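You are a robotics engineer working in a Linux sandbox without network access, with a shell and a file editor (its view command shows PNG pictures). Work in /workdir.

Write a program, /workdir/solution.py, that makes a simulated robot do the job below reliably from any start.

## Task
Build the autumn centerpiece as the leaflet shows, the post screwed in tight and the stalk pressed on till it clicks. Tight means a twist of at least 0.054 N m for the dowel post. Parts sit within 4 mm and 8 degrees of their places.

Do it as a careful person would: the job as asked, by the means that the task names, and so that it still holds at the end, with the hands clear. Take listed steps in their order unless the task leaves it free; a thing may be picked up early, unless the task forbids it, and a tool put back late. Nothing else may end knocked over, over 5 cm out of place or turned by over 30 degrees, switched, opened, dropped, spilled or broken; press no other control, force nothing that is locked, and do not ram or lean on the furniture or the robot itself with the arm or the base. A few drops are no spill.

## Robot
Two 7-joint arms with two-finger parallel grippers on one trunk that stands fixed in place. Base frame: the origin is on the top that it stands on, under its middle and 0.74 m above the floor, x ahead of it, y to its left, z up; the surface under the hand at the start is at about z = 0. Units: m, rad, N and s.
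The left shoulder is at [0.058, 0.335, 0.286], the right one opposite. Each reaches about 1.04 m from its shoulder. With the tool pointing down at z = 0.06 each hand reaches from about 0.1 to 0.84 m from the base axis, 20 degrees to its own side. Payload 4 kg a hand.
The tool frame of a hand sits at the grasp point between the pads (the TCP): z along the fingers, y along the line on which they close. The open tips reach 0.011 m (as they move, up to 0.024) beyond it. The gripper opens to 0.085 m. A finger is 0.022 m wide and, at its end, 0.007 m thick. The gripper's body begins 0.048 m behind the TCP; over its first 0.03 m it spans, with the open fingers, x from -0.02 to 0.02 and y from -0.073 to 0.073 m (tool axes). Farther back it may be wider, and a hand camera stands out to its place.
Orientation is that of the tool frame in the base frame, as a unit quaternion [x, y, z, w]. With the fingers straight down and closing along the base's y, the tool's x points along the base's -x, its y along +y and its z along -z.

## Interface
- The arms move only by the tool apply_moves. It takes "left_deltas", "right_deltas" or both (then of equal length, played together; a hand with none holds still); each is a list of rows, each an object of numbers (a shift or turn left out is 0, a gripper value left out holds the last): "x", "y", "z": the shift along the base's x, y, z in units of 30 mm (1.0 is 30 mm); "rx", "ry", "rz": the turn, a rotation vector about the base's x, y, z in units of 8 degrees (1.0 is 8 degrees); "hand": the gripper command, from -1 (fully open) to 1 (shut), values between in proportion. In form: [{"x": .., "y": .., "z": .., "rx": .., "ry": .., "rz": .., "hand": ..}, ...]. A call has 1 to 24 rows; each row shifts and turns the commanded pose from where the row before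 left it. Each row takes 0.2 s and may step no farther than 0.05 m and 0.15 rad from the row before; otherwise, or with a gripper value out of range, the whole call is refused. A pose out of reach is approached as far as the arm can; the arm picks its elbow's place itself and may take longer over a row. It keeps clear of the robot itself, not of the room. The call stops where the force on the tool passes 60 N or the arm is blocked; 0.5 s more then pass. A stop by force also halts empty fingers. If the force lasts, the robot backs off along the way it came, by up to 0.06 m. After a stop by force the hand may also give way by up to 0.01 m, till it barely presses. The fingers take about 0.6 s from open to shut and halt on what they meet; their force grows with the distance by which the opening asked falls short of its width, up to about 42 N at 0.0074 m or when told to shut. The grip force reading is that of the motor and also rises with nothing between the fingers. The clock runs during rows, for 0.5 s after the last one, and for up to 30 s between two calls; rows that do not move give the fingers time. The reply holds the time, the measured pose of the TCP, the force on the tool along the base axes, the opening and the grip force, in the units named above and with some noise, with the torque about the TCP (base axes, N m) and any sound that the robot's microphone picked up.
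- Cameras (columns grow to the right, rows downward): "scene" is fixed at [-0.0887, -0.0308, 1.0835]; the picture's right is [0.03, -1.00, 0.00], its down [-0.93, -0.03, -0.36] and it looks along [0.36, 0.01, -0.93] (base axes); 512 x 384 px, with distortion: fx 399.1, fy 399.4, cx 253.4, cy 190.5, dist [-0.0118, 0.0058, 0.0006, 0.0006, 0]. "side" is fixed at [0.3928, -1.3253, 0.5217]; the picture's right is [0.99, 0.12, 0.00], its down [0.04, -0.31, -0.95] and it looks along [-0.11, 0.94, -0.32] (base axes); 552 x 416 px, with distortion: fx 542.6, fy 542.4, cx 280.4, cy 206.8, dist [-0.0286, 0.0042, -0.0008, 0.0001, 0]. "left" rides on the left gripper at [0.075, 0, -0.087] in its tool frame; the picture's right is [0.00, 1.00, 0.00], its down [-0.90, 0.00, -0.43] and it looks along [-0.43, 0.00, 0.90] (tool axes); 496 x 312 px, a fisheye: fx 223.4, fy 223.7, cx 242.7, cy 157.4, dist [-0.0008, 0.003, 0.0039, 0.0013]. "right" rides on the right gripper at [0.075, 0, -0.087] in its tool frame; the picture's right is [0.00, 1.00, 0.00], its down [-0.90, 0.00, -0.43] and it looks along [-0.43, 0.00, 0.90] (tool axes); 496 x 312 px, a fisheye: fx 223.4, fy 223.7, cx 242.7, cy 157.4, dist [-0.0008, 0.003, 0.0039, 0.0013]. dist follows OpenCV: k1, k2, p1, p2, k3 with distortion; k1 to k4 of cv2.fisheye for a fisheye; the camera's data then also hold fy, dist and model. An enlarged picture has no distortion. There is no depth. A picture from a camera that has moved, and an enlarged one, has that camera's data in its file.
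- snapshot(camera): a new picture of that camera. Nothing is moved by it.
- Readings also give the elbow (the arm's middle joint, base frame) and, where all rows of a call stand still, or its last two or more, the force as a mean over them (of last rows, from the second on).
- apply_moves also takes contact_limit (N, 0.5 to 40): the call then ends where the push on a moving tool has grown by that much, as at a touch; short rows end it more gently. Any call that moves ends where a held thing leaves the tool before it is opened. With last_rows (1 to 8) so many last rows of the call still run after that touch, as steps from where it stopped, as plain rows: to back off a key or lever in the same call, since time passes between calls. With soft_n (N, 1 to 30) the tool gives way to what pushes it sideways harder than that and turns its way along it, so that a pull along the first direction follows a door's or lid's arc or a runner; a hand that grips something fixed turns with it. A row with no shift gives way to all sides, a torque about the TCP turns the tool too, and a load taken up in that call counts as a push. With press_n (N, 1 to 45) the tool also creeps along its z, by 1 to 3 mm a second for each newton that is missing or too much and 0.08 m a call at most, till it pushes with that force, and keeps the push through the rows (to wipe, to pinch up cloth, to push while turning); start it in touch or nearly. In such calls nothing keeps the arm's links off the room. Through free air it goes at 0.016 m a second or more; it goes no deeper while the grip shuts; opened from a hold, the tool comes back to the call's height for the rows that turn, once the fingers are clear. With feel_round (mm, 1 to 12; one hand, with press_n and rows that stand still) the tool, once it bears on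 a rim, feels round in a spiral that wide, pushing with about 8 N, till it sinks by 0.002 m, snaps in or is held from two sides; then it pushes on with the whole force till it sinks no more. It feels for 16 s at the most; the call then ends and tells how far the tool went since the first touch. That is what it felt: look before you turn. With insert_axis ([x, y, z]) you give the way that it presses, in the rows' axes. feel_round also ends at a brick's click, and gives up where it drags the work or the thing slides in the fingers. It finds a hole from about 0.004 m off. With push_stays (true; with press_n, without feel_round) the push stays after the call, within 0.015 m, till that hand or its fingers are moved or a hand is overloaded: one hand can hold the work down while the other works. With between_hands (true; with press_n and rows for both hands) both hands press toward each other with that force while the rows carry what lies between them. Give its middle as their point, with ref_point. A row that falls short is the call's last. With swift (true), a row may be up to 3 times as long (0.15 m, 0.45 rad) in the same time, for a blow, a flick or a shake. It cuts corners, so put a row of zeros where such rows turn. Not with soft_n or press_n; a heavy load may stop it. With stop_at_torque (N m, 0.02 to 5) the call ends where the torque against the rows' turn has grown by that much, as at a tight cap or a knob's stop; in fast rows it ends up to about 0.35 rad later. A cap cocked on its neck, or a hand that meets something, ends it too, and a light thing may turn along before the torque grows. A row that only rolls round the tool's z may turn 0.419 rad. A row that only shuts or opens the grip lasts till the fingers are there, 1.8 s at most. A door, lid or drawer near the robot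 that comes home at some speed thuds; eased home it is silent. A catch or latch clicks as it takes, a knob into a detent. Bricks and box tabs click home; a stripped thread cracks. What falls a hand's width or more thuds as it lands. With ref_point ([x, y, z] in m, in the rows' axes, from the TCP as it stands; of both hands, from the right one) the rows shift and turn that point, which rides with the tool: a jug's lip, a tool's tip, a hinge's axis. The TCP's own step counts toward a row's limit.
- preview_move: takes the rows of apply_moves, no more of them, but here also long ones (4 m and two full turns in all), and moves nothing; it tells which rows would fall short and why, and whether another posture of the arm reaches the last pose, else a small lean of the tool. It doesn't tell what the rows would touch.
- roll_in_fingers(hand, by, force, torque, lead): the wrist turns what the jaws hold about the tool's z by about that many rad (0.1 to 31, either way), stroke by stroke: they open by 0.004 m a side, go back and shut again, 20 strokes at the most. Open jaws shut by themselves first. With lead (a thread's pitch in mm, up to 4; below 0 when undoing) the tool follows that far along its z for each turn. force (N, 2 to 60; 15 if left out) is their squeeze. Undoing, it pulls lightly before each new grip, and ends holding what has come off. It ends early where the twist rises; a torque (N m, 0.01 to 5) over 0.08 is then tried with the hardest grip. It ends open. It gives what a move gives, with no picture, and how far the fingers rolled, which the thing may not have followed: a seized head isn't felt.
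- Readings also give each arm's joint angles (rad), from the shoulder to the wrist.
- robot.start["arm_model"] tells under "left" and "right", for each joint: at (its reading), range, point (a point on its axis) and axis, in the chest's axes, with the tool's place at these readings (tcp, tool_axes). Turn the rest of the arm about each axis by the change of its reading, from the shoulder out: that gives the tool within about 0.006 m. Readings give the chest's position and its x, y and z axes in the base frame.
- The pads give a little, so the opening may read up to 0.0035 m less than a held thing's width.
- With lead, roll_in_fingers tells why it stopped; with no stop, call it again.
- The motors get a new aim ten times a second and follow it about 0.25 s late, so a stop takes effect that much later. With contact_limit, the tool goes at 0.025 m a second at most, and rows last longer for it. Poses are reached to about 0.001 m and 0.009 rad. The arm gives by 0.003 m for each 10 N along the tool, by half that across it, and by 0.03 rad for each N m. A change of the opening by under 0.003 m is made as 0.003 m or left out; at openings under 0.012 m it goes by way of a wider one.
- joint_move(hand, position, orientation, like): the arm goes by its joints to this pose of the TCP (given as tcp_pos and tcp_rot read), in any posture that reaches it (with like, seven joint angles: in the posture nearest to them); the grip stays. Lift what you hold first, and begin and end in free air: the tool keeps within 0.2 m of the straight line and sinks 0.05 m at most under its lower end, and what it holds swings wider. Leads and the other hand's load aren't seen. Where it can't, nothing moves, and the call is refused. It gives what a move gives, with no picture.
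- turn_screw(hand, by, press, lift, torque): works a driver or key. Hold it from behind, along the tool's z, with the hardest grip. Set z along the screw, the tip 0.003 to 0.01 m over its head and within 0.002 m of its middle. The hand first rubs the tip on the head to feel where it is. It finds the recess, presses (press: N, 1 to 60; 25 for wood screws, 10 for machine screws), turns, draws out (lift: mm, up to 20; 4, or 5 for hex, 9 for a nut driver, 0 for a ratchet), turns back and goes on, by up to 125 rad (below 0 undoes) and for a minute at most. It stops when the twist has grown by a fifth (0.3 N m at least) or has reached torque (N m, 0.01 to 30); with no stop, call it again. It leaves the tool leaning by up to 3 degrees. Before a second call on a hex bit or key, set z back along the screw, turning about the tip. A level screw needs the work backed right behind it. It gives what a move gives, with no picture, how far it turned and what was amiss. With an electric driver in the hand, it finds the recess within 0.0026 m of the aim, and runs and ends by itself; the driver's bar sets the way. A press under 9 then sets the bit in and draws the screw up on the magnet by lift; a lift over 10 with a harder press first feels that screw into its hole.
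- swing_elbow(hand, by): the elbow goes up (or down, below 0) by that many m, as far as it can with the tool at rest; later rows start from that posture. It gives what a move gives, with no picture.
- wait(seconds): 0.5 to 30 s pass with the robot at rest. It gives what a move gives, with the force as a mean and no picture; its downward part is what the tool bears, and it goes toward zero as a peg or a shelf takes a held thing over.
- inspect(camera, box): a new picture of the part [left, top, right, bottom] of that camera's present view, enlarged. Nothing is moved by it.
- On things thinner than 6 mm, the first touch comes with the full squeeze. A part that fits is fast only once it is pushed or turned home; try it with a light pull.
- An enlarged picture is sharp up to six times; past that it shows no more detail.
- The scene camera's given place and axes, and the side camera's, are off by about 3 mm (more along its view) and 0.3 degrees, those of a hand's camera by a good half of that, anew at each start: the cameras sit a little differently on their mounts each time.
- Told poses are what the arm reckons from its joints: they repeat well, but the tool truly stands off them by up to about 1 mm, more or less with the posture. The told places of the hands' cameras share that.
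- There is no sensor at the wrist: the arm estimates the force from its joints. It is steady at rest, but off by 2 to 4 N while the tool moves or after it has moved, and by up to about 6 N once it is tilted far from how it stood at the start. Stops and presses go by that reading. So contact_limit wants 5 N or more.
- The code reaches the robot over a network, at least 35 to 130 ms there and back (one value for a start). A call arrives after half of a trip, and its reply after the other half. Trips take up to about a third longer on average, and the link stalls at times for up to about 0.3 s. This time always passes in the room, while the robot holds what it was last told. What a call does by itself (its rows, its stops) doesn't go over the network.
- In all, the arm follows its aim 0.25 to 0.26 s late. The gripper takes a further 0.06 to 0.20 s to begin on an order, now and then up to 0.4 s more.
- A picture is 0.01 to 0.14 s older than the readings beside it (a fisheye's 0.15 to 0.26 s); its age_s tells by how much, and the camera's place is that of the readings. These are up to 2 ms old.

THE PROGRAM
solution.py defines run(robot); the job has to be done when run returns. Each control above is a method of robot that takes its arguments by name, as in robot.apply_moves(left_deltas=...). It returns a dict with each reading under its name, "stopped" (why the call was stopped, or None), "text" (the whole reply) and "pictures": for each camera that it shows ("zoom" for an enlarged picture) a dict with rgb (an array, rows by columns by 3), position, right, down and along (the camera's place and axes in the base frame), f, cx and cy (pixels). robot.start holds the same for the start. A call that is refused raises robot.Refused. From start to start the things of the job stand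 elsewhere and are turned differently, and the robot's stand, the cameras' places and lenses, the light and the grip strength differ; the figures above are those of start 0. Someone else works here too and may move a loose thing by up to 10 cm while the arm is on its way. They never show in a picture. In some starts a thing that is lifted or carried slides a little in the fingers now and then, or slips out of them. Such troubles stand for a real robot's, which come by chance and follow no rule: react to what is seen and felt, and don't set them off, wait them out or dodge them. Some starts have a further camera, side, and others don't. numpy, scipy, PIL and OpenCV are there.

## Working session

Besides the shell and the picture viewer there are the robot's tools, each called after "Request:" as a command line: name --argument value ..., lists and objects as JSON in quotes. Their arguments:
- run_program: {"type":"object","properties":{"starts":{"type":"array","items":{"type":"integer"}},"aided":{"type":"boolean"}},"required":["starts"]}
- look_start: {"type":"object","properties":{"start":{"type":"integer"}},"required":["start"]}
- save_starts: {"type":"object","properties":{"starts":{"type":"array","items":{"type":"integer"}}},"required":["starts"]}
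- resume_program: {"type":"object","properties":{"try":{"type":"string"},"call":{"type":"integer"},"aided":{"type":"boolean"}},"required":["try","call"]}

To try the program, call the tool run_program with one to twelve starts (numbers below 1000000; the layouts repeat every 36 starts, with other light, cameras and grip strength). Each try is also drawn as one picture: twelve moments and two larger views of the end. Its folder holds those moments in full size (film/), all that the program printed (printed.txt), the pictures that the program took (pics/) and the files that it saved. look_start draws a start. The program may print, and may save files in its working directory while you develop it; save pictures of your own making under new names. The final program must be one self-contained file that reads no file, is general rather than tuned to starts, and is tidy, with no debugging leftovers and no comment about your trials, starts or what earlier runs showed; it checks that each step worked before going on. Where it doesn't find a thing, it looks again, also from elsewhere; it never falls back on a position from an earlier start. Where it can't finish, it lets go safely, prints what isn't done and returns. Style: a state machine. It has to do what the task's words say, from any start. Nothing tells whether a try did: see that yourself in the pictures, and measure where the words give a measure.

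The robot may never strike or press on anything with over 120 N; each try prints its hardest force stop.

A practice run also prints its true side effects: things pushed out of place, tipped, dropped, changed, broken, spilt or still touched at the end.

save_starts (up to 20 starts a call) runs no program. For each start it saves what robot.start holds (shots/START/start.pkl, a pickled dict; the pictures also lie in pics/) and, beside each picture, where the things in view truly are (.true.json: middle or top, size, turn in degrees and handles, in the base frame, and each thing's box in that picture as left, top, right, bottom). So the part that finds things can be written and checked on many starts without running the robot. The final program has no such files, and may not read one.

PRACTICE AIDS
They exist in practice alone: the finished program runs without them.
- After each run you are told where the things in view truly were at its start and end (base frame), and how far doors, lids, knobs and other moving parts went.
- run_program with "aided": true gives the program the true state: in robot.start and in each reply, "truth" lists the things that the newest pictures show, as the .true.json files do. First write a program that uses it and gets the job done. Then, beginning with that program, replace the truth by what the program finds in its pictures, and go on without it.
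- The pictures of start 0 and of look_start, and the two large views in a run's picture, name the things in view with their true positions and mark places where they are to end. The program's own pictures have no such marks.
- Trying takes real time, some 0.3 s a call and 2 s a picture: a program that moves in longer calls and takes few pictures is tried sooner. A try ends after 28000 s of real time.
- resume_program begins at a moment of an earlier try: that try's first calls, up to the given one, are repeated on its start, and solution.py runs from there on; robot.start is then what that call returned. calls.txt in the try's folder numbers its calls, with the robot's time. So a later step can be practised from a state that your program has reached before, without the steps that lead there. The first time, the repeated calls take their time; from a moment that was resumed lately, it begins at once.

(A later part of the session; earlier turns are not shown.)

```bash
cd /workdir; cat src/f_plan.py
```

```text
# ---------------------------------------------------------------- choosing viewpoints and grips

STRIDE = 0.045          # to either side, between two looks at one thing
DRAG = 0.05             # how far a part is dragged out of a tight spot
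ALL_TILTS = np.array([0, 20, -20, 45, -45, 60, -60, 75, -75, 90, -90, 105, -105, 120, -120, 135, -135]) * DEG


@dataclass(eq=False)
class Grip:
    price: float
    pose: Pose             # of the tool in the part's frame
    width: float           # between the pads
    span: float            # that the fingers have to pass
    point: np.ndarray      # of the part's axis, midway between the pads


@dataclass
class Option:
    """A pose of the tool that is free and within reach."""
    cost: float
    pose: Pose
    opening: float = OPEN
    drop: float = 0.0      # how far over its seat the part is let go
    grip: Grip = None


@dataclass
class Plan:
    cost: float
    pick: Option
    place: Option


def nearby(prisms, point, reach=0.35):
    return prisms[[beside(point, obstacle) < reach for obstacle in prisms]]


def crowding(arm, room, balls, places, axes, prisms, gap=0.0005):
    """For each pose, a cost for narrow gaps and strained postures; infinite where the hand doesn't fit."""
    lifted = np.c_[places[:, :2], np.maximum(places[:, 2] + 0.04, np.minimum(places[:, 2] + 0.1, 0.26))]
    cost = arm.posture(places, axes).strain(room) + arm.posture(lifted, axes).strain(room)
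    able = np.isfinite(cost)
    if able.any():
        gaps = clearances(*placed_balls(balls, places[able], axes[able]), prisms)
        cost[able] += np.where(gaps.min(1) < gap, np.inf, 3 * np.exp(-np.maximum(gaps, 0) / 0.004).sum(1))
    return cost


def options_of(costs, places, axes, **details):
    return [Option(costs[i], Pose(places[i], axes[i]), **details) for i in np.flatnonzero(np.isfinite(costs))]


def distinct(options, count):
    """The cheapest options that differ in their direction."""
    kept = []
    for option in sorted(options, key=lambda option: option.cost):
        if len(kept) < count and all(option.pose.axes[:, 1] @ other.pose.axes[:, 1] < 0.9 for other in kept):
            kept.append(option)
    return kept


def viewpoints(arm, room, point, distance, leans, stride=0.0, subject=None):
    """Tool poses from which the camera sees a point, also from a stride to either side, best first."""
    yaws, options = np.arange(0, 360, 15) * DEG, []
    prisms, balls = nearby(room.obstacles(), point, 0.5), arm.balls()
    others = [part for part in room.loose + room.built
              if part is not subject and np.linalg.norm(part.middle - point) < 0.2]
    around = point + 0.018 * heading(np.arange(6) * 60 * DEG)
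    for rank, lean in enumerate(leans):
        axes = tool_axes(yaws, lean - 15 * DEG)
        eyes = point - distance * (heading(yaws) * np.sin(lean) - UP * np.cos(lean))
        places = eyes - axes @ arm.mount.p
        costs = 0.7 * rank + 0.1 * abs(arm.posture(places, axes).twist - arm.joints[6])
        for step in {-stride, stride}:
            costs += crowding(arm, room, balls, places + step * axes[..., 1], axes, prisms, gap=0.02)
            for i in np.flatnonzero(np.isfinite(costs)):
                eye = eyes[i] + step * axes[i, :, 1]
                costs[i] += 5 * room.hidden(eye, point) + 4 * sum(part.covers(eye, around).mean() for part in others)
        options += options_of(costs, places, axes)
    return [option.pose for option in distinct(options, 6)]


def peeks(arm, room, pose, point, side):
    """Tool poses to one side of the given one from which a loaded hand sees round a point, best first."""
    across = unit(pose.axes[:, 1] * [1, 1, 0])
    around = np.vstack([point + radius * heading(np.arange(8) * 45 * DEG) - depth * UP
                        for radius, depth in ((0.007, 0.0), (0.007, 0.012), (0.015, 0.0), (0.025, 0.0))])
    others = [part for part in room.built if np.linalg.norm((part.middle - point)[:2]) > 0.01]
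    stances, options = [(0.0, pose)], []
    if arm.load.kind.height > 0.05:         # level fingers hide the foot of a long load, so they may point down
        stances.append((1.5, Pose(pose.p, tool_axes(yaw_of(pose.axes)))))
    for (price, stance), aside, ahead in product(stances, (0.03, 0.045, 0.06), np.arange(-3, 4) * 0.025):
        peek = arm.clear_of(room, stance.shifted(side * aside * across + ahead * np.cross(UP, across)))
        seen = arm.would_see(peek, around)
        for part in others:
            seen &= ~part.covers(peek.out(arm.mount.p), around)
        cost = price + 4 * np.linalg.norm(peek.p - pose.p) - 6 * min(aside, STRIDE) - 2 * seen.mean()
        options.append(Option(cost + 0.3 * arm.posture(peek.p, peek.axes).strain(room), peek))
    return [option.pose for option in sorted(options, key=lambda option: option.cost) if np.isfinite(option.cost)]


def turns_of(kind):
    """The turns about its axis that leave a part looking the same."""
    return spin(np.multiply.outer([0, np.pi] if kind.flat else np.arange(0, 360, 7.5) * DEG, UP))


def grips_of(kind, awkward=False):
    """The grips on a kind, cheapest first. Awkward ones hold it at any tilt, off its middle or by its ends."""
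    sides = (kind.width, kind.width if kind.flat else 2 * kind.radius, kind.grip_at * UP)
    holds = [(0.3 * rank, tool_axes(0.0, tilt), *sides) for rank, tilt in enumerate(kind.tilts)]
    for tilt in ALL_TILTS if awkward else ():
        if kind is POST and abs(tilt) > 40 * DEG:       # low down, and best with the camera on the side of its foot
            holds.append((3.0 if 0 < tilt < 70 * DEG else 7.0, tool_axes(0.0, tilt), *sides[:2], 0.065 * UP))
        elif tilt not in kind.tilts:
            holds.append((5.0, tool_axes(0.0, tilt), *sides))
    if awkward and not kind.flat and kind.height < 0.045:
        ends = (kind.height, kind.height + 0.002, kind.height / 2 * UP)
        holds += [(5.0, spin([turn, 0, 0]), *ends) for turn in (np.pi / 2, -np.pi / 2)]
    grips = []
    for price, axes, width, span, point in holds:
        for depth in {kind.grip_depth, 0.004, 0.0015, -0.002 if awkward and not kind.flat else 0.0015}:
            for slide in (0.0, 0.006, -0.006, 0.011, -0.011) if awkward else (0.0,):
                place = point + axes @ [slide, 0, depth - fingertip(width)]
                cost = price + 3 * (1 - depth / kind.grip_depth) + 4 * (depth < 0) + 400 * abs(slide)
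                grips.append(Grip(cost, Pose(place, axes), width, span, point))
    return sorted(grips, key=lambda grip: grip.price)


def tool_poses(kind, pose, grip):
    """Places and axes of the tool for a grip on a part, all round it."""
    frames = pose.axes @ turns_of(kind)
    return pose.p + frames @ grip.pose.p, frames @ grip.pose.axes


def pick_options(arm, room, part, grips):
    """For each grip that can be had on a part, a few ways to take it."""
    prisms = nearby(room.obstacles(without=part), part.middle)
    for grip in grips:
        places, axes = tool_poses(part.kind, part.pose, grip)
        able = (abs(axes[:, 2, 1]) < 0.27) & (axes[:, 2, 2] < -0.5)
        places, axes, options = places[able], axes[able], []
        for spare, price in ((0.005, 1.5), (0.009, 0.5), (0.016, 0.0)):
            if len(places):
                opening = min(grip.span + spare, OPEN)
                balls = np.vstack([hand_balls(opening), hand_balls(grip.width, tips_only=True)])
                costs = crowding(arm, room, balls, places, axes, prisms) + grip.price + price + 4 * abs(axes[:, 2, 1])
                options += options_of(costs, places, axes, opening=opening, grip=grip)
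                places, axes = places[np.isfinite(costs)], axes[np.isfinite(costs)]
        if options:
            yield distinct(options, 4)


def place_options(arm, room, kind, grip, seat, without=None, gap=0.0005):
    """The ways to hold a part at a seat. Rings may be let go high up, and pegs once they are half in."""
    places, axes = tool_poses(kind, seat, grip)
    opening = min(grip.span + 0.008, OPEN)
    balls = np.vstack([hand_balls(grip.width), hand_balls(opening)])
    prisms = nearby(room.obstacles(without), seat.p)
    highest, price = (kind.enters / 2, 600) if kind.enters else (0.012, 150)
    options = []
    for drop in (0.0,) if kind in (POST, STALK) else np.arange(0, highest + 0.001, 0.004):
        costs = crowding(arm, room, balls, places + drop * UP, axes, prisms, gap) + price * drop
        options += options_of(costs, places + drop * UP, axes, opening=opening, drop=drop)
    return options


def plans(arm, room, part, seat, ways_to_pick):
    """Ways to take a part to a seat in one grip, best first."""
    found = []
    for picks in ways_to_pick:
        for place in distinct(place_options(arm, room, part.kind, picks[0].grip, seat, part), 4):
            for pick in picks:
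                twists = [arm.posture(option.pose.p, option.pose.axes).twist for option in (pick, place)]
                found.append(Plan(pick.cost + place.cost + 0.03 * abs(twists[0] - twists[1]), pick, place))
        if len(found) > 12 and min(plan.cost for plan in found) < picks[0].grip.price + 1:
            break
    return sorted(found, key=lambda plan: plan.cost)


def ways_out(arm, room, part, prisms):
    """(cost, way): the level directions in which a part can slide, and how cramped it would lie then."""
    body, walls = part_balls(part), prisms[prisms[:, -1] > room.floor(part.middle) + 0.003]
    for way in heading(np.arange(0, 360, 20) * DEG):
        gaps = clearances(body[:, :3] + np.linspace(0 * way, DRAG * way, 6)[:, None], body[:, 3], walls)
        if gaps.min() > min(gaps[0].min(), 0) - 0.002:
            distance = np.linalg.norm((part.middle + DRAG * way - arm.shoulder)[:2])
            yield 5 * np.exp(-gaps[-1] / 0.02).sum() + 40 * abs(distance - 0.38), way


def pinches(part, floor, ways):
    """(prices, points, yaws, opening, ways): where open fingers can straddle a part, in whatever way."""
    bulk = part.pose.out(part.kind.bulk)
    skin, low = part.pose.out(part.kind.skin) - bulk, np.r_[bulk[:2], floor + max(0.3 * (bulk[2] - floor), 0.0015)]
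    asides = np.array([0, 0.007, -0.007])
    for yaw in np.arange(0, 360, 15) * DEG:
        across = np.cross(UP, heading(yaw))
        first, last = np.sort(skin @ across)[[0, -1]]
        if last - first + 0.01 < OPEN:
            points = low + (first + last) / 2 * across + np.outer(asides, heading(yaw))
            yield 300 * abs(asides), points, np.full(3, yaw), last - first + 0.01, ways[:4]


def pushes(part, floor, ways):
    """The same for shut fingers behind it, low down or half way up."""
    bulk, skin = part.pose.out(part.kind.bulk), part.pose.out(part.kind.skin)
    shares, gaps, turns = np.array(list(product((0.3, 1.2), (0.015, 0.023, 0.031), np.arange(0, 360, 30) * DEG))).T
    heights = floor + np.maximum(shares * (bulk[2] - floor), 0.0015)
    prices = 3 + 3 * shares + 200 * gaps + 2 * abs(np.sin(2 * turns))
    for cramped, way in ways:
        backs = np.where(skin[:, 2:] > heights - 0.004, (skin - bulk) @ way[:, None], 0).min(0) - gaps
        points = np.c_[(bulk + np.outer(backs, way))[:, :2], heights]
        yield prices, points, np.arctan2(way[1], way[0]) + turns, 0.0, [(cramped, way)]


def drags(arm, room, part):
    """(option, stroke): the fingers pinch a part and drag it along, or they push it."""
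    floor, prisms = room.floor(part.pose.out(part.kind.bulk)), nearby(room.obstacles(without=part), part.middle)
    ways = sorted(ways_out(arm, room, part, prisms), key=lambda way: way[0])
    for prices, points, yaws, opening, onward in [*pinches(part, floor, ways), *pushes(part, floor, ways)]:
        leans = list(product(np.arange(-45, 60, 15) * DEG, [0] if opening else np.arange(-30, 45, 15) * DEG))
        axes = np.concatenate([tool_axes(yaws, tilt) @ spin([roll, 0, 0]) for tilt, roll in leans])
        tips = axes @ hand_balls(max(opening - 0.012, 0), tips_only=True)[:, :3].T
        places = np.tile(points, (len(leans), 1)) - np.c_[tips[:, :2].mean(2), tips[:, 2].min(1)]
        balls, around = hand_balls(opening), prisms if opening else np.vstack([prisms, part_prisms(part)])
        costs = crowding(arm, room, balls, places, axes, around) + np.tile(prices, len(leans)) + 4 * abs(axes[:, 2, 1])
        for start in distinct(options_of(costs, places, axes, opening=opening), 1 if opening else 3):
            for cramped, way in onward:
                stroke = (DRAG if opening else DRAG + 0.015) * way
                path = start.pose.p + np.linspace(0 * stroke, stroke, 5)
                if np.isfinite(crowding(arm, room, balls, path, np.array([start.pose.axes] * 5), prisms)).all():
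                    yield replace(start, cost=start.cost + cramped), stroke


def free_places(arm, room, without, count):
    """The roomiest places on the table or a tray within the arm's easy reach."""
    xs, ys = np.meshgrid(np.arange(0.14, 0.5, 0.02), np.arange(*room.span(0.1, 0.1), 0.02))
    points = np.c_[xs.ravel(), ys.ravel(), np.zeros(xs.size)]
    room_around = np.full(len(points), 0.1)
    for obstacle in room.obstacles(without)[1:]:
        side = beside(points, obstacle)
        room_around = np.minimum(room_around, 2 * abs(side) if obstacle[-1] <= TRAY.height else side)
    distance = np.linalg.norm((points - arm.shoulder)[:, :2], axis=1)
    worth = room_around - 0.15 * abs(distance - 0.38)
    places = []
    for point in points[np.argsort(-worth)]:
        if len(places) < count and all(np.linalg.norm(point[:2] - other[:2]) > 0.08 for other in places):
            places.append(point + room.floor(point) * UP)
    return places


def leaning_poses(kind, places, lean):
    """Poses in which a part touches the floor at these places, with its axis leaning so."""
    turns = [spin(yaw * UP) @ spin([0, lean, 0]) for yaw in np.arange(0, 360, 60) * DEG]
    return [Pose(place + kind.depth_under(lean) * UP - axes @ kind.bulk, axes) for place in places for axes in turns]


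def stopovers(arm, room, part, anyhow=False):
    """Poses in which a part may be set down to be taken with a better grip; if need be, ones in which it tips over."""
    kind, places = part.kind, free_places(arm, room, part, 3)
    if kind.flat:
        risers = [riser for riser in room.risers()
                  if all(np.linalg.norm(other.middle - riser.p) > 0.06 for other in room.loose if other is not part)]
        return risers + [Pose(place + 0.012 * UP, spin(yaw * UP))
                         for place in places * anyhow for yaw in (0, np.pi / 2)]
    poses = [Pose(place) for place in places] if kind.profile[0, 1] > 0.007 else []
    for lean in [kind.rests[1]] * int(kind.rests[1] > 60 * DEG) + [40 * DEG, 135 * DEG] * anyhow:
        poses += leaning_poses(kind, places, lean)
    return poses
```

```bash
cd /workdir; sed -n 1,420p src/g_job.py
```

```text
# ---------------------------------------------------------------- the job

@dataclass
class Step:
    kind: Kind
    hole: str
    foot: float     # the height of its foot when it sits
    guide: Kind     # what it goes into or onto

    @property
    def name(self):
        return f'{self.kind.name} at {self.hole}'

    @property
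    def mouth(self):
        """The height of its foot when it begins to enter."""
        return {PLANK: 0.031, POST: 0.159, HOLDER: 0.053}[self.guide]

    def seat(self, room):
        return room.plank @ Pose([HOLES[self.hole][0] * MM, HOLES[self.hole][1] * MM, self.foot])


STEPS = [Step(kind, hole, foot * MM, guide) for kind, hole, foot, guide in (
    (POST, 'post', 21, PLANK), (LARGE_LEAF, 'post', 31, POST), (ORANGE, 'post', 36, POST),
    (SMALL_LEAF, 'post', 78, POST), (LILAC, 'post', 83, POST), (CREAM, 'post', 118, POST), (STALK, 'post', 146, POST),
    (CONE, 'cone left', 14, PLANK), (CONE, 'cone right', 14, PLANK),
    (HOLDER, 'holder left', 21, PLANK), (HOLDER, 'holder right', 21, PLANK),
    (YELLOW, 'dahlia middle', 15, PLANK), (RED, 'dahlia left', 15, PLANK), (PINK, 'dahlia right', 15, PLANK),
    (CANDLE, 'holder left', 35, HOLDER), (CANDLE, 'holder right', 35, HOLDER))]
TRIES = 20                       # troubles that one step may run into
CAUGHT, ENTERED = 0.001, 0.005   # how deep a part is in its hole's chamfer, and in the hole
NUDGES = [(0.0, 0.0)] * 2 + [radius * heading(np.array(angle * DEG))[:2] for radius, angles in
                             ((1.5 * MM, (0, 180, 60, 240, 120, 300)), (3 * MM, (0, 180, 90, 270))) for angle in angles]


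class PlankMoved(Trouble):
    """What a part is to enter wasn't seen at its place."""


class PartMoved(Trouble):
    """A part wasn't seen between the open fingers."""


class Builder:
    """The state machine. Each state is a method that does its part and returns the next state."""

    def __init__(self, robot):
        self.robot, self.room = robot, Room()
        self.left, self.right = Arm(robot, 'left'), Arm(robot, 'right')
        self.left.other, self.right.other = self.right, self.left
        self.arm = self.right
        self.todo, self.random = list(STEPS), np.random.default_rng(0)
        self.trouble, self.troubles = None, 0      # the last one, and how many there were in this step
        self.part = None             # the loose part that is next
        self.steady = False          # whether a second close look found it unmoved
        self.last_seen = None        # the point from which it went missing
        self.views = []              # close pictures of it, later of where it is to go
        self.rim_offset = 0.0        # how much higher than it is the hand's camera sees that place
        self.pick = self.place = None
        self.snags = []              # the poses, from its foot, of grips that did not get hold of it
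        self.stopover = None         # where it is to be set down first, if anywhere
        self.regrip_at = 0           # the count of troubles at which the present grip is given up
        self.doubted = []            # steps whose parts may have been disturbed since

    def run(self):
        state = self.calibrate
        while state is not None and self.troubles <= 2 * TRIES:
            try:
                state = state()
            except (Trouble, ValueError, self.robot.Refused) as trouble:
                print(f'{state.__name__}: {trouble}')
                self.trouble, self.troubles = trouble, self.troubles + 1
                state = self.recover if self.troubles < 2 * TRIES else self.abandon
        for step in self.todo:
            print(f'not done: {step.name}')

    @property
    def step(self):
        return self.todo[0]

    @property
    def seat(self):
        return self.stopover or self.step.seat(self.room)

    # ------------------------------------------------------------ states that find things

    def calibrate(self):
        for arm in (self.left, self.right):
            arm.calibrate()
        return self.survey

    def survey(self):
        """Finds the trays, the plank, the leaflet and the parts from high above."""
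        room, shots = self.room, {self.left: [], self.right: []}
        for arm, y in ((self.right, -0.33), (self.left, 0.03), (self.left, 0.24), (self.right, -0.12)):
            shots[arm] += self.look_down(arm, y)
        trays = find_trays(shots[self.left] + shots[self.right])
        for arm, beyond, covered in ((self.left, 0.09, 0.34), (self.right, -0.17, 0.38)):
            y = trays[arm.side].pose.p[1] + beyond
            if abs(y) > covered or self.troubles:
                shots[arm] += self.look_down(arm, np.clip(y, -0.66, 0.54))
        pictures = shots[self.left] + shots[self.right]
        trays = find_trays(pictures)
        for arm in shots:
            arm.cast = colour_cast(trays[arm.side].pose, shots[arm])
            for picture in shots[arm]:
                picture.recast(arm.cast)
        trays, plank = find_trays(pictures), find_plank(pictures)
        if plank.score < SEEN or min(found.score for found in trays.values()) < SEEN - 0.15:
            raise Trouble('the plank or a tray was not found')
        room.trays, room.plank = {side: found.pose for side, found in trays.items()}, plank.pose
        room.leaflet = find_leaflet(room, pictures)
        take_stock(self.missing(), pictures, room)
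        self.park(self.left)
        return self.choose

    def resurvey(self):
        """Finds the plank anew when a hole or the post wasn't where it should be."""
        room, arm = self.room, self.arm
        pictures = [picture for by in (-0.12, 0.04) for picture in self.look_down(arm, room.plank.p[1] + by * arm.sign)]
        found = find_plank(pictures)
        if found.score > SEEN:
            reversed_ = found.pose.axes[:, 0] @ room.plank.axes[:, 0] < 0
            room.move_plank(found.pose @ Pose([0, 0, 0], spin(np.pi * reversed_ * UP)))
        return self.carry

    def choose(self):
        """Picks the part for the next step; of two alike, the one on the side of its hole."""
        if not self.todo:
            return self.finish
        self.stopover = None
        candidates = [part for part in self.room.loose if part.kind is self.step.kind]
        if not candidates:
            return self.search
        if self.part not in candidates:
            sides = [step.seat(self.room).p[1] for step in self.todo if step.kind is self.step.kind]
            self.part = max(candidates, key=lambda part: (sides[0] - np.mean(sides)) * part.middle[1])
        return self.locate

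    def search(self):
        """Looks for a missing part from one place after another."""
        start = self.seat.p if self.last_seen is None else self.last_seen
        points = [np.array([x, y, 0.02]) for x in (0.1, 0.3, 0.5) for y in np.linspace(*self.room.span(0.3, 0.2), 6)]
        for point in sorted([np.r_[start[:2], 0.02]] + points, key=lambda point: np.linalg.norm((point - start)[:2])):
            viewpoint = self.viewpoint(point, 0.36, np.roll([0, 15, 30], -self.troubles) * DEG)
            if viewpoint is not None:
                self.arm.travel(viewpoint, self.room, OPEN)
                self.keep_track(self.arm.look(point, 0.25))
                if any(part.kind is self.step.kind for part in self.room.loose):
                    return self.choose
        self.room.mirages.clear()
        self.room.sought.append(self.step.kind)
        raise Trouble(f'the {self.step.kind.name} is nowhere to be seen')

    def locate(self):
        """Takes the part's exact pose from two close looks."""
        room, part, kind = self.room, self.part, self.part.kind
        point, former = part.pose.out(kind.bulk), replace(part)
        self.views = self.look_twice(part)
        fits = self.seen_near(part, [best_fit(kind, [part.pose], self.views, room)])
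        if fits:
            best = max(fits, key=likelihood)
            if best.pose.axis[2] < 0.995:
                best = max(best, best_fit(kind, lookalikes(kind, best.pose), self.views, room), key=likelihood)
            sunk = room.floor(best.pose.p) - best.pose.p[2]
            part.pose = best.pose.raised(sunk if kind.flat and 0 < sunk < 0.003 else 0.0)
            self.steady = isinstance(self.trouble, PartMoved) and overlap(part, former, 0.002)
        else:
            self.dismiss(part)
        take_stock(self.missing(), self.views, room)
        self.keep_track(self.arm.look(point, 0.2))
        if part not in room.loose:
            raise Trouble(f'the {kind.name} is not where it was')
        if kind.flat and not any(shows_vein(part, view) for view in self.views):
            print(f'the {kind.name} lies face down')
            return self.plan_overturn if self.troubles < TRIES - 4 else self.plan
        return self.plan

    def plan(self):
        """Chooses an arm and a grip that bring the part to its seat, or else to where a better grip is to be had."""
        room, part, seat = self.room, self.part, self.seat
        arms = (self.arm.other, self.arm) if self.troubles % 4 == 3 else (self.arm, self.arm.other)
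        good = grips_of(part.kind)
        for arm in arms:
            if self.adopt(arm, plans(arm, room, part, seat, pick_options(arm, room, part, good)), 12):
                return self.grasp
        picks = {arm: list(pick_options(arm, room, part, grips_of(part.kind, awkward=True))) for arm in arms}
        for limit in (18 + 3 * self.troubles, np.inf):
            for arm in arms:
                direct = [ways for ways in picks[arm] if ways[0].grip.width == part.kind.width]
                if self.adopt(arm, plans(arm, room, part, seat, direct), limit):
                    return self.grasp
            for arm in arms:
                places = stopovers(arm, room, part)
                for stopover in self.random.permutation(places) if self.troubles > 1 else places:
                    ways = [way for way in plans(arm, room, part, stopover, picks[arm][:12]) if way.cost < 2 * limit]
                    rested = Part(part.kind, stopover)
                    onward = (plans(hand, room, rested, seat, pick_options(hand, room, rested, good)) for hand in arms)
                    if ways and (limit == np.inf or any(more and more[0].cost < 12 for more in onward)):
                        if self.adopt(arm, ways, np.inf):
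                            self.stopover = stopover
                            return self.grasp
        return self.drag

    def plan_overturn(self):
        """Chooses an arm and a grip that stand a leaf on its tip, leaning so that it falls onto its other face."""
        room, part = self.room, self.part
        for arm in (self.arm, self.arm.other):
            picks = list(pick_options(arm, room, part, grips_of(part.kind, awkward=True)))
            for stopover in leaning_poses(part.kind, free_places(arm, room, part, 3), 112 * DEG):
                if self.adopt(arm, plans(arm, room, part, stopover, picks), 18 + 3 * self.troubles):
                    self.stopover = stopover
                    return self.grasp
        return self.drag

    # ------------------------------------------------------------ states that move parts

    def drag(self):
        """Gets a part on which no grip can be had out of its tight spot."""
        room, part = self.room, self.part
        self.snags.clear()
        strokes = [(start.cost + 2 * self.troubles * self.random.random(), arm, start, stroke)
                   for arm in (self.left, self.right) for start, stroke in drags(arm, room, part)]
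        for _, arm, start, stroke in sorted(strokes, key=lambda entry: entry[0])[:12]:
            self.use(arm)
            arm.set_fingers(start.opening)
            if arm.reaches(room, start.pose):
                arm.travel(arm.clear_of(room, start.pose), room)
                arm.go(start.pose, contact_limit=TOUCH)
                arm.set_fingers(max(start.opening - 0.02, 0))
                arm.slide(start.pose.shifted(stroke + 0.001 * UP), contact_limit=PUSH)
                arm.set_fingers(start.opening)
                self.doubt_neighbours(part)
                part.pose = part.pose.shifted(0.8 * (arm.pose.p - start.pose.p))
                break
        raise Trouble(f'the {part.kind.name} lay where it could not be gripped')

    def grasp(self):
        arm, part, kind, pick, point = self.arm, self.part, self.part.kind, self.pick.pose, self.pick.grip.point
        away = unit(UP - pick.axes[:, 1] * pick.axes[2, 1])
        height = max(prism[-1] for prism in part_prisms(part)) - pick.out(hand_balls(OPEN)[:, :3])[:, 2].min()
        arm.travel(pick.shifted(max(height + 0.015, 0.03) * away), self.room, self.pick.opening)
        view, blockers = arm.look(part.middle, kind.size + 0.012), self.room.blockers(kind, part.pose.out(kind.bulk))
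        if self.room.in_view(part, view) > 0.4 and not self.steady:
            now = fit_part(kind, part.pose, freedom((3, 3, 0.7)), [view], blockers=blockers)
            if now.score < SEEN - 0.1 or np.linalg.norm(now.pose.p - part.pose.p) > 0.004:
                raise PartMoved(f'the {kind.name} has moved')
            motions = 0.25 * resting_freedom(kind, part.pose)
            pose = fit_part(kind, part.pose, motions, self.views + [view], blockers=blockers).pose
            pick, part.pose = pick.shifted(pose.out(point) - part.pose.out(point)), pose
        self.snags.append(pick.shifted(-part.pose.p))
        arm.go(pick.shifted(0.014 * away), contact_limit=TOUCH)
        arm.go(pick.shifted(pick.p + 0.014 * away - arm.pose.p), contact_limit=TOUCH)
        tips = pick.out(hand_balls(self.pick.grip.width, tips_only=True)[:, :3])
        spare = (tips[:, 2] - self.room.floor(tips)).min() - 0.0005
        if 0.001 < spare < 0.004:           # a low part is taken as deep as the floor allows
            arm.slide(arm.aim.raised(-spare), contact_limit=TOUCH)
        arm.set_fingers(0)
        if not self.holds_it():
            arm.set_fingers(self.pick.opening)
            raise Trouble(f'the fingers missed the {kind.name}')
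        self.snags.clear()
        inside = arm.pose.inverse() @ part.pose
        arm.load = Part(kind, inside.shifted([0, -inside.out(point)[1], 0]))
        self.room.loose.remove(part)
        self.regrip_at = self.troubles + 3
        self.doubt_neighbours(part)
        if kind in (POST, STALK) and self.at_seat(part) and self.stopover is None:
            return self.lower if kind is POST else self.press
        arm.go(arm.aim.raised(0.035), 0.01)
        self.see_load(anew=True)
        return self.carry

    def carry(self):
        """Brings the part over its place and, on the way, takes two looks at what it is to enter."""
        arm, room = self.arm, self.room
        self.choose_place()
        if self.stopover is not None:
            arm.travel(arm.clear_of(room, self.place.pose.raised(0.02)), room)
            self.see_load(anew=True)
            return self.set_down
        self.views = []
        for side in (1, -1):
            for peek in peeks(arm, room, self.entry().raised(0.02), self.mouth(), side)[:9:2]:
                if arm.reaches(room, peek):
                    arm.travel(peek, room)
                    self.views.append(arm.look(self.mouth(), 0.07))
                    break
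        self.see_guide(4)
        self.see_load(anew=True)
        self.choose_place()
        arm.travel(arm.clear_of(room, self.entry().raised(0.014), 0.003), room)
        arm.go(self.entry().raised(0.014), contact_limit=TOUCH)
        return self.insert

    def insert(self):
        """Feels for the hole; where the part does not enter it looks again and tries a little to one side."""
        arm, step = self.arm, self.step
        arm.clicks = 0
        self.views.append(self.see_load())
        self.see_guide(1.5)
        for along, across in NUDGES:
            entry = self.entry()
            if np.linalg.norm(rotvec(entry.axes @ self.place.pose.axes.T)) > 6 * DEG:
                raise Trouble(f'the {step.kind.name} has turned in the fingers')
            sideways = unit(entry.axes[:, 1] * [1, 1, 0])
            entry = arm.dock(entry.shifted(across * sideways + along * np.cross(UP, sideways)), 0.01, arm.load.pose.p)
            for force in (TOUCH, PUSH, FIRM) if step.kind.peg else (PUSH,):     # harder only once a peg has caught
                self.push(entry.raised(-0.009), 0.0015, force)
                if not CAUGHT < self.depth() < ENTERED:
                    break
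            if self.depth() >= ENTERED:
                return self.press if step.kind is STALK else self.lower
            standing = step.guide is not POST and self.depth() < CAUGHT
            if not standing:
                arm.go(arm.aim.raised(0.008))
            self.views.append(self.see_load(standing))
            self.see_guide(1.5)
            if standing:
                arm.go(arm.aim.raised(0.008))
        raise Trouble(f'the {step.kind.name} does not go in')

    def lower(self):
        """Guides the part down till it sits. On the post it may slide the last bit by itself."""
        arm, step, drop = self.arm, self.step, self.place.drop
        for gap, pace in ((0.004, 0.005), (-0.004 if step.kind.enters and not drop else 0.0, 0.002)):
            down = step.foot + drop + gap - arm.held().pose.p[2]
            if down < -0.001 and self.push(arm.aim.raised(down), pace, PUSH):
                break
        if arm.held().pose.p[2] > step.foot + (0.025 if step.guide is POST else drop + 0.0055):
            self.see_load(standing=step.guide is not POST)
            raise Trouble(f'the {step.kind.name} sticks on its way down')
        if step.kind is not POST:
            return self.release
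        return self.screw if arm.pose.axis[2] < -np.cos(3 * DEG) else self.leave

    def screw(self):
        """Turns the post in till the twist holds twice in a row."""
        arm, stops = self.arm, 0
        for _ in range(8):
            by, force, torque = (2, 25, 0.08) if stops else (20, 15, 0.07)
            reply = arm.call('roll_in_fingers', hand=arm.side, by=by, force=force, torque=torque, lead=1.0)
            stops = stops + 1 if 'twist' in (reply['stopped'] or '') else 0
            if stops == 2:
                return self.release
        raise Trouble('the post does not get tight')

    def press(self):
        """Presses the stalk on till it clicks."""
        arm = self.arm
        for force in (22, 30, 38):
            if not arm.clicks:
                self.push(arm.aim.raised(self.step.foot - 0.012 - arm.held().pose.p[2]), 0.002, force)
        if not arm.clicks:
            raise Trouble('the stalk does not click')
        return self.release

    def release(self):
        """The post and the stalk were checked by their twist and click; the others get a look."""
        self.let_go(Part(self.step.kind, self.seat))
        return self.done if self.step.kind in (POST, STALK) else self.check

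    def check(self):
        """Looks whether the part sits where it should; in doubt, twice more and for any pose that fits better."""
        room, kind = self.room, self.step.kind
        part = self.part = Part(kind, self.seat)
        room.loose.append(part)
        found = self.see_seated(part, [self.arm.look(part.middle, kind.size + 0.015)], 1)
        if found.support < SEEN or not sits(found, part):
            self.views = self.look_twice(part)
            found = self.see_seated(part, self.views, 1)
            rivals = self.seen_near(part, [self.see_seated(part, self.views, 4)])
            found = max([found] + [rival for rival in rivals if rival.support > found.support + 0.1], key=likelihood)
        if not sits(found, part):
            raise Trouble(f'the {kind.name} does not sit')
        room.loose.remove(part)
        return self.done

    def done(self):
        self.room.built.append(Part(self.step.kind, self.seat))
        self.room.sought.clear()
        self.todo.pop(0)
        self.trouble, self.troubles, self.last_seen = None, 0, None
        return self.review if self.doubted else self.choose

    def review(self):
        """Takes up a finished step again, to check it."""
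        self.todo.insert(0, self.doubted.pop())
        seated = Part(self.step.kind, self.seat)
        self.room.built = [part for part in self.room.built if not overlap(part, seated, 0.001)]
        return self.check

    def set_down(self):
        """Stands or lays the part on its stopover."""
        self.choose_place()
        self.push(self.place.pose.raised(-0.006 if self.place.drop == 0 else 0.0), 0.004, TOUCH)
        return self.leave

    def leave(self):
        """Lets go of the part where it rests, to take it anew."""
        self.part = self.arm.held()
        self.let_go(self.part)
        self.room.loose.append(self.part)
        self.troubles += 1
        return self.choose if self.troubles <= TRIES else self.finish

    def recover(self):
        """Gets the hand clear after a trouble, and takes up the step again or gives up."""
        arm, room = self.arm, self.room
        arm.call('wait', seconds=1.0)
        lost = arm.load is not None and not self.holds_it()
        if lost:
            self.last_seen, arm.load = arm.held().middle, None
        arm.slide(arm.clear_of(room, arm.pose), 0.015)
        if room.plank is None:
            return self.survey if self.troubles <= TRIES else None
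        for hand in (arm, arm.other):
            if hand.tangled():
```

```bash
cd /workdir; sed -n 420,660p src/g_job.py
```

```text
            if hand.tangled():
                hand.unwind(room.parking(hand).raised(0.09))
        if self.troubles > TRIES:
            self.stopover = arm.load and self.resting_place()
            return self.finish if arm.load is None else self.carry
        if lost and self.stopover is None and np.linalg.norm((self.last_seen - self.seat.p)[:2]) < 0.01:
            if self.step.kind not in (POST, STALK):
                return self.check
            room.loose.append(Part(self.step.kind, self.seat.raised(0.003)))
        if arm.load is None:
            return self.choose
        if self.troubles >= self.regrip_at and self.stopover is None:
            self.stopover = self.resting_place()
        return self.resurvey if isinstance(self.trouble, PlankMoved) else self.carry

    def finish(self):
        for arm in (self.arm, self.arm.other):
            self.park(arm)

    def abandon(self):
        """The last resort: lowers what the hand holds till it rests, lets go and draws back."""
        arm = self.arm
        if arm.load is not None:
            arm.slide(arm.aim.raised(-arm.held().middle[2]), 0.005, contact_limit=TOUCH)
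            arm.set_fingers(min(arm.width + 0.012, OPEN))
            arm.slide(arm.aim.raised(0.1))

    # ------------------------------------------------------------ what the states share

    def missing(self):
        """The kinds still to be built that are neither known to lie somewhere nor in the hand."""
        kinds = [step.kind for step in self.todo]
        for part in self.room.loose + [self.arm.load] * (self.arm.load is not None):
            if part.kind in kinds:
                kinds.remove(part.kind)
        return kinds

    def dismiss(self, part):
        """Gives up a sighting that close looks do not bear out, so that the search goes on."""
        self.room.loose.remove(part)
        self.room.mirages.append(part)
        self.last_seen = part.pose.out(part.kind.bulk)

    def doubt_neighbours(self, part):
        """What is built right beside a part may be pulled along with it."""
        tops = {step.hole: step for step in STEPS
                if step not in self.todo and step.hole not in ('post', self.step.hole)}
        for step in tops.values():
            reach = step.kind.size + part.kind.size + 0.02
            if step not in self.doubted and overlap(part, Part(step.kind, step.seat(self.room)), reach):
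                self.doubted.append(step)

    def keep_track(self, picture):
        """Forgets loose parts that are gone from where the picture shows their places, and looks for missing ones."""
        room = self.room
        for part in list(room.loose):
            if room.in_view(part, picture) > 0.9 and fill_of(part, [picture]) < 0.15:
                if fit_resting(part.kind, part.pose, freedom((2, 2, 2)), [picture], room).support < 0.8:
                    room.loose.remove(part)
        take_stock(self.missing(), [picture], room)

    def seen_near(self, part, fits):
        """Of these fits and new ones, those near a part that both close pictures bear out, by colour or by edges."""
        kind, kept = part.kind, []
        for found in fits + sightings(kind, self.views, self.room, 2, stereo=True):
            seen = Part(kind, found.pose)
            fill = min(fill_of(seen, [view]) for view in self.views)
            borne_out = found.weakest + 0.6 * fill > SEEN - 0.05 and (fill > 0.3 or found.weakest > 0.85)
            if borne_out and found.score > SEEN and overlap(seen, part, 0.04):
                kept.append(found)
        return kept

    def look_down(self, arm, y):
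        axes = tool_axes(arm.sign * 90 * DEG, -9 * DEG)
        x = 0.31 - 0.03 * (self.troubles % 3)
        arm.travel(Pose([x, y, 0.47] - axes @ arm.mount.p, axes), self.room)
        return arm.look_wide()

    def look_twice(self, part):
        """Two close pictures of a part from a stride apart."""
        point, views = part.pose.out(part.kind.bulk), []
        leans = np.array([30, 15, 42, 0]) * DEG
        viewpoint = (self.viewpoint(point, 0.18 + part.kind.size, leans, STRIDE, part)
                     or self.viewpoint(point, 0.28 + part.kind.size, leans, STRIDE, part))
        if viewpoint is None:
            self.dismiss(part)
            raise Trouble(f'there is no place from which to look at the {part.kind.name}')
        for side in (1, -1):
            self.arm.travel(viewpoint.shifted(side * STRIDE * viewpoint.axes[:, 1]), self.room, OPEN)
            views.append(self.arm.look(point, part.kind.size + 0.018))
        return views

    def park(self, arm):
        if np.linalg.norm(arm.pose.p - self.room.parking(arm).p) > 0.01:
            arm.travel(self.room.parking(arm), self.room)

    def use(self, arm):
        """Makes way for an empty arm, and gets it ready."""
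        if arm is not self.arm:
            self.park(self.arm)
            self.arm = arm
        if arm.balked and arm.tangled():
            arm.unwind(self.room.parking(arm).raised(0.09))

    def viewpoint(self, point, distance, leans, stride=0.0, subject=None):
        """A pose from which to look at a point, for the arm on that side if it can."""
        on_left = point[1] > np.mean([tray.p[1] for tray in self.room.trays.values()])
        for arm in (self.left, self.right) if on_left else (self.right, self.left):
            for pose in viewpoints(arm, self.room, point, distance, leans, stride, subject):
                self.use(arm)
                first, second = (pose.shifted(side * stride * pose.axes[:, 1]) for side in (1, -1))
                if arm.reaches(self.room, first, second):
                    return pose
        return None

    def adopt(self, arm, ways, limit):
        """Takes the best plan within a cost that the arm can follow; after troubles it varies its choice."""
        snags = [snag.shifted(self.part.pose.p) for snag in self.snags]
        ways = [way for way in ways if way.cost < limit and all(way.pick.pose.gap_to(snag) > 0.006 for snag in snags)]
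        ways.sort(key=lambda way: way.cost + max(self.troubles - 1, 0) * self.random.random())
        for way in ways[:3] + ways[3::4][:8]:
            self.use(arm)
            if arm.reaches(self.room, way.pick.pose) and arm.reaches(self.room, way.pick.pose, way.place.pose):
                self.pick, self.place = way.pick, way.place
                return True
        return False

    def places_for(self, seat):
        """The ways to hold the hand at a seat, for the way that the part now lies in it."""
        grip = replace(self.pick.grip, pose=self.arm.load.pose.inverse())
        return place_options(self.arm, self.room, self.arm.load.kind, grip, seat, gap=-0.0015)

    def choose_place(self):
        arm, former = self.arm, self.place.pose
        options = self.places_for(self.seat)
        options.sort(key=lambda option: option.cost + 3 * np.linalg.norm(rotvec(option.pose.axes @ former.axes.T)))
        for option in options[:3] + options[3::5][:6]:
            if arm.reaches(self.room, option.pose):
                self.place = option
                return
        self.stopover = self.resting_place()
        raise Trouble(f'the {arm.load.kind.name} cannot be brought to its place in this grip')

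    def resting_place(self):
        """Where to set the held part down; failing all else, just as it hangs in fingers that point down."""
        arm, room = self.arm, self.room
        hanging = [arm.clear_of(room, Pose(place, tool_axes(yaw)), 0.002) @ arm.load.pose
                   for place in free_places(arm, room, None, 3) for yaw in np.arange(4) * np.pi / 2]
        for poses in (stopovers(arm, room, arm.held(), anyhow=True), hanging):
            poses = [pose for pose in poses if self.places_for(pose)]
            if poses:
                return poses[0] if self.stopover is None else poses[self.random.integers(len(poses))]
        raise Trouble(f'there is no place to set the {arm.load.kind.name} down')

    def mouth(self):
        return np.r_[self.seat.p[:2], self.step.mouth]

    def depth(self):
        """How far the held part has entered."""
        return self.step.mouth - self.arm.held().pose.p[2]

    def entry(self):
        """The tool's pose at which the held part stands upright with its foot at the mouth."""
        load = self.arm.load.pose
        axes = leaning(self.place.pose.axes @ load.axis).T @ self.place.pose.axes
        return Pose(self.mouth() - axes @ load.p, axes)

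    def at_seat(self, part):
        off = self.seat.into(part.pose.p)
        return np.hypot(*off[:2]) < 0.008 and off[2] < 0.009 and part.pose.axis[2] > np.cos(8 * DEG)

    def holds_it(self):
        return abs(self.arm.width - self.pick.grip.width) < 0.0065

    def push(self, target, step, force):
        """Moves the held part toward a target. Returns whether it met that force on the way."""
        reply = self.arm.slide(target, step, contact_limit=force)
        if not self.holds_it() or 'left the tool' in (reply['stopped'] or ''):
            raise Trouble(f'the {self.arm.load.kind.name} has slipped')
        return bool(reply['stopped'])

    def see_load(self, standing=False, anew=False):
        """Looks how the part lies in the fingers; it may be known to stand on its hole's rim. Returns the picture."""
        arm, kind = self.arm, self.arm.load.kind
        view = arm.look(arm.held().middle, kind.size + 0.02)
        guess = view.tool @ arm.load.pose
        if standing:
            guess = guess.raised(self.step.mouth + self.rim_offset - guess.p[2])
            best = fit_held(kind, guess, view, self.room, 0.8, 0.3, 4)
        else:
            best = find_held(kind, guess, view, self.room, anew and not kind.flat)
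        if best.support > 0.5:
            arm.load.pose = view.tool.inverse() @ best.pose
        elif not standing and self.stopover is None:
            raise Trouble(f'the {kind.name} is not seen in the fingers')
        return view

    def see_guide(self, doubt):
        """Finds what the part is to enter in the close pictures, and moves the plank's pose along with it."""
        room, kind, mouth = self.room, self.step.guide, self.mouth()
        guides = [part for part in room.built + room.boards() if part.kind is kind]
        guide = min(guides, key=lambda part: np.linalg.norm(part.middle - mouth))
        motions = freedom((doubt, doubt, 0.8), (0, 0, 0.25 * doubt * kind.flat))
        views = self.views[:2] + self.views[2:][-1:]
        found = fit_part(kind, guide.pose, motions, views, mouth, self.blockers(guide), 1.5)
        hidden = found.pose is guide.pose
        if found.support < 0.5 and not hidden:
            raise PlankMoved(f'the {kind.name} is not where it was')
        self.rim_offset = found.pose.p[2] - guide.pose.p[2]
        room.move_plank(found.pose @ guide.pose.inverse() @ room.plank)

    def blockers(self, subject):
        return [part for part in self.room.built + [Part(PLANK, self.room.plank)] if part.kind is not subject.kind]

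    def see_seated(self, part, views, doubt):
        motions = doubt * freedom((1.2, 1.2, 2), (1.5, 1.5, 2 * part.kind.flat))
        return fit_part(part.kind, part.pose, motions, views, blockers=self.blockers(part))

    def let_go(self, part):
        """Opens and lifts the fingers straight off the part."""
        arm = self.arm
        arm.set_fingers(max(self.place.opening, min(arm.width + 0.008, OPEN)))
        arm.load = None
        lowest = arm.pose.out(hand_balls(OPEN)[:, :3])[:, 2].min()
        top = max([prism[-1] for prism in part_prisms(part)] + [self.step.mouth * (self.stopover is None)])
        arm.go(arm.aim.raised(max(top + 0.015 - lowest, 0.03)), 0.015)


def sits(found, part):
    """Whether a fit shows a part on its seat, upright and, if it is a leaf, lengthwise."""
    off = found.pose.out(part.kind.bulk) - part.pose.out(part.kind.bulk)
    lengthwise = not part.kind.flat or abs(found.pose.axes[:, 0] @ part.pose.axes[:, 0]) > np.cos(6 * DEG)
    return (found.score > SEEN and np.linalg.norm(off[:2]) < 0.005 and abs(off[2]) < 0.004
            and found.pose.axis[2] > np.cos(7 * DEG) and lengthwise)


def run(robot):
    Builder(robot).run()
```

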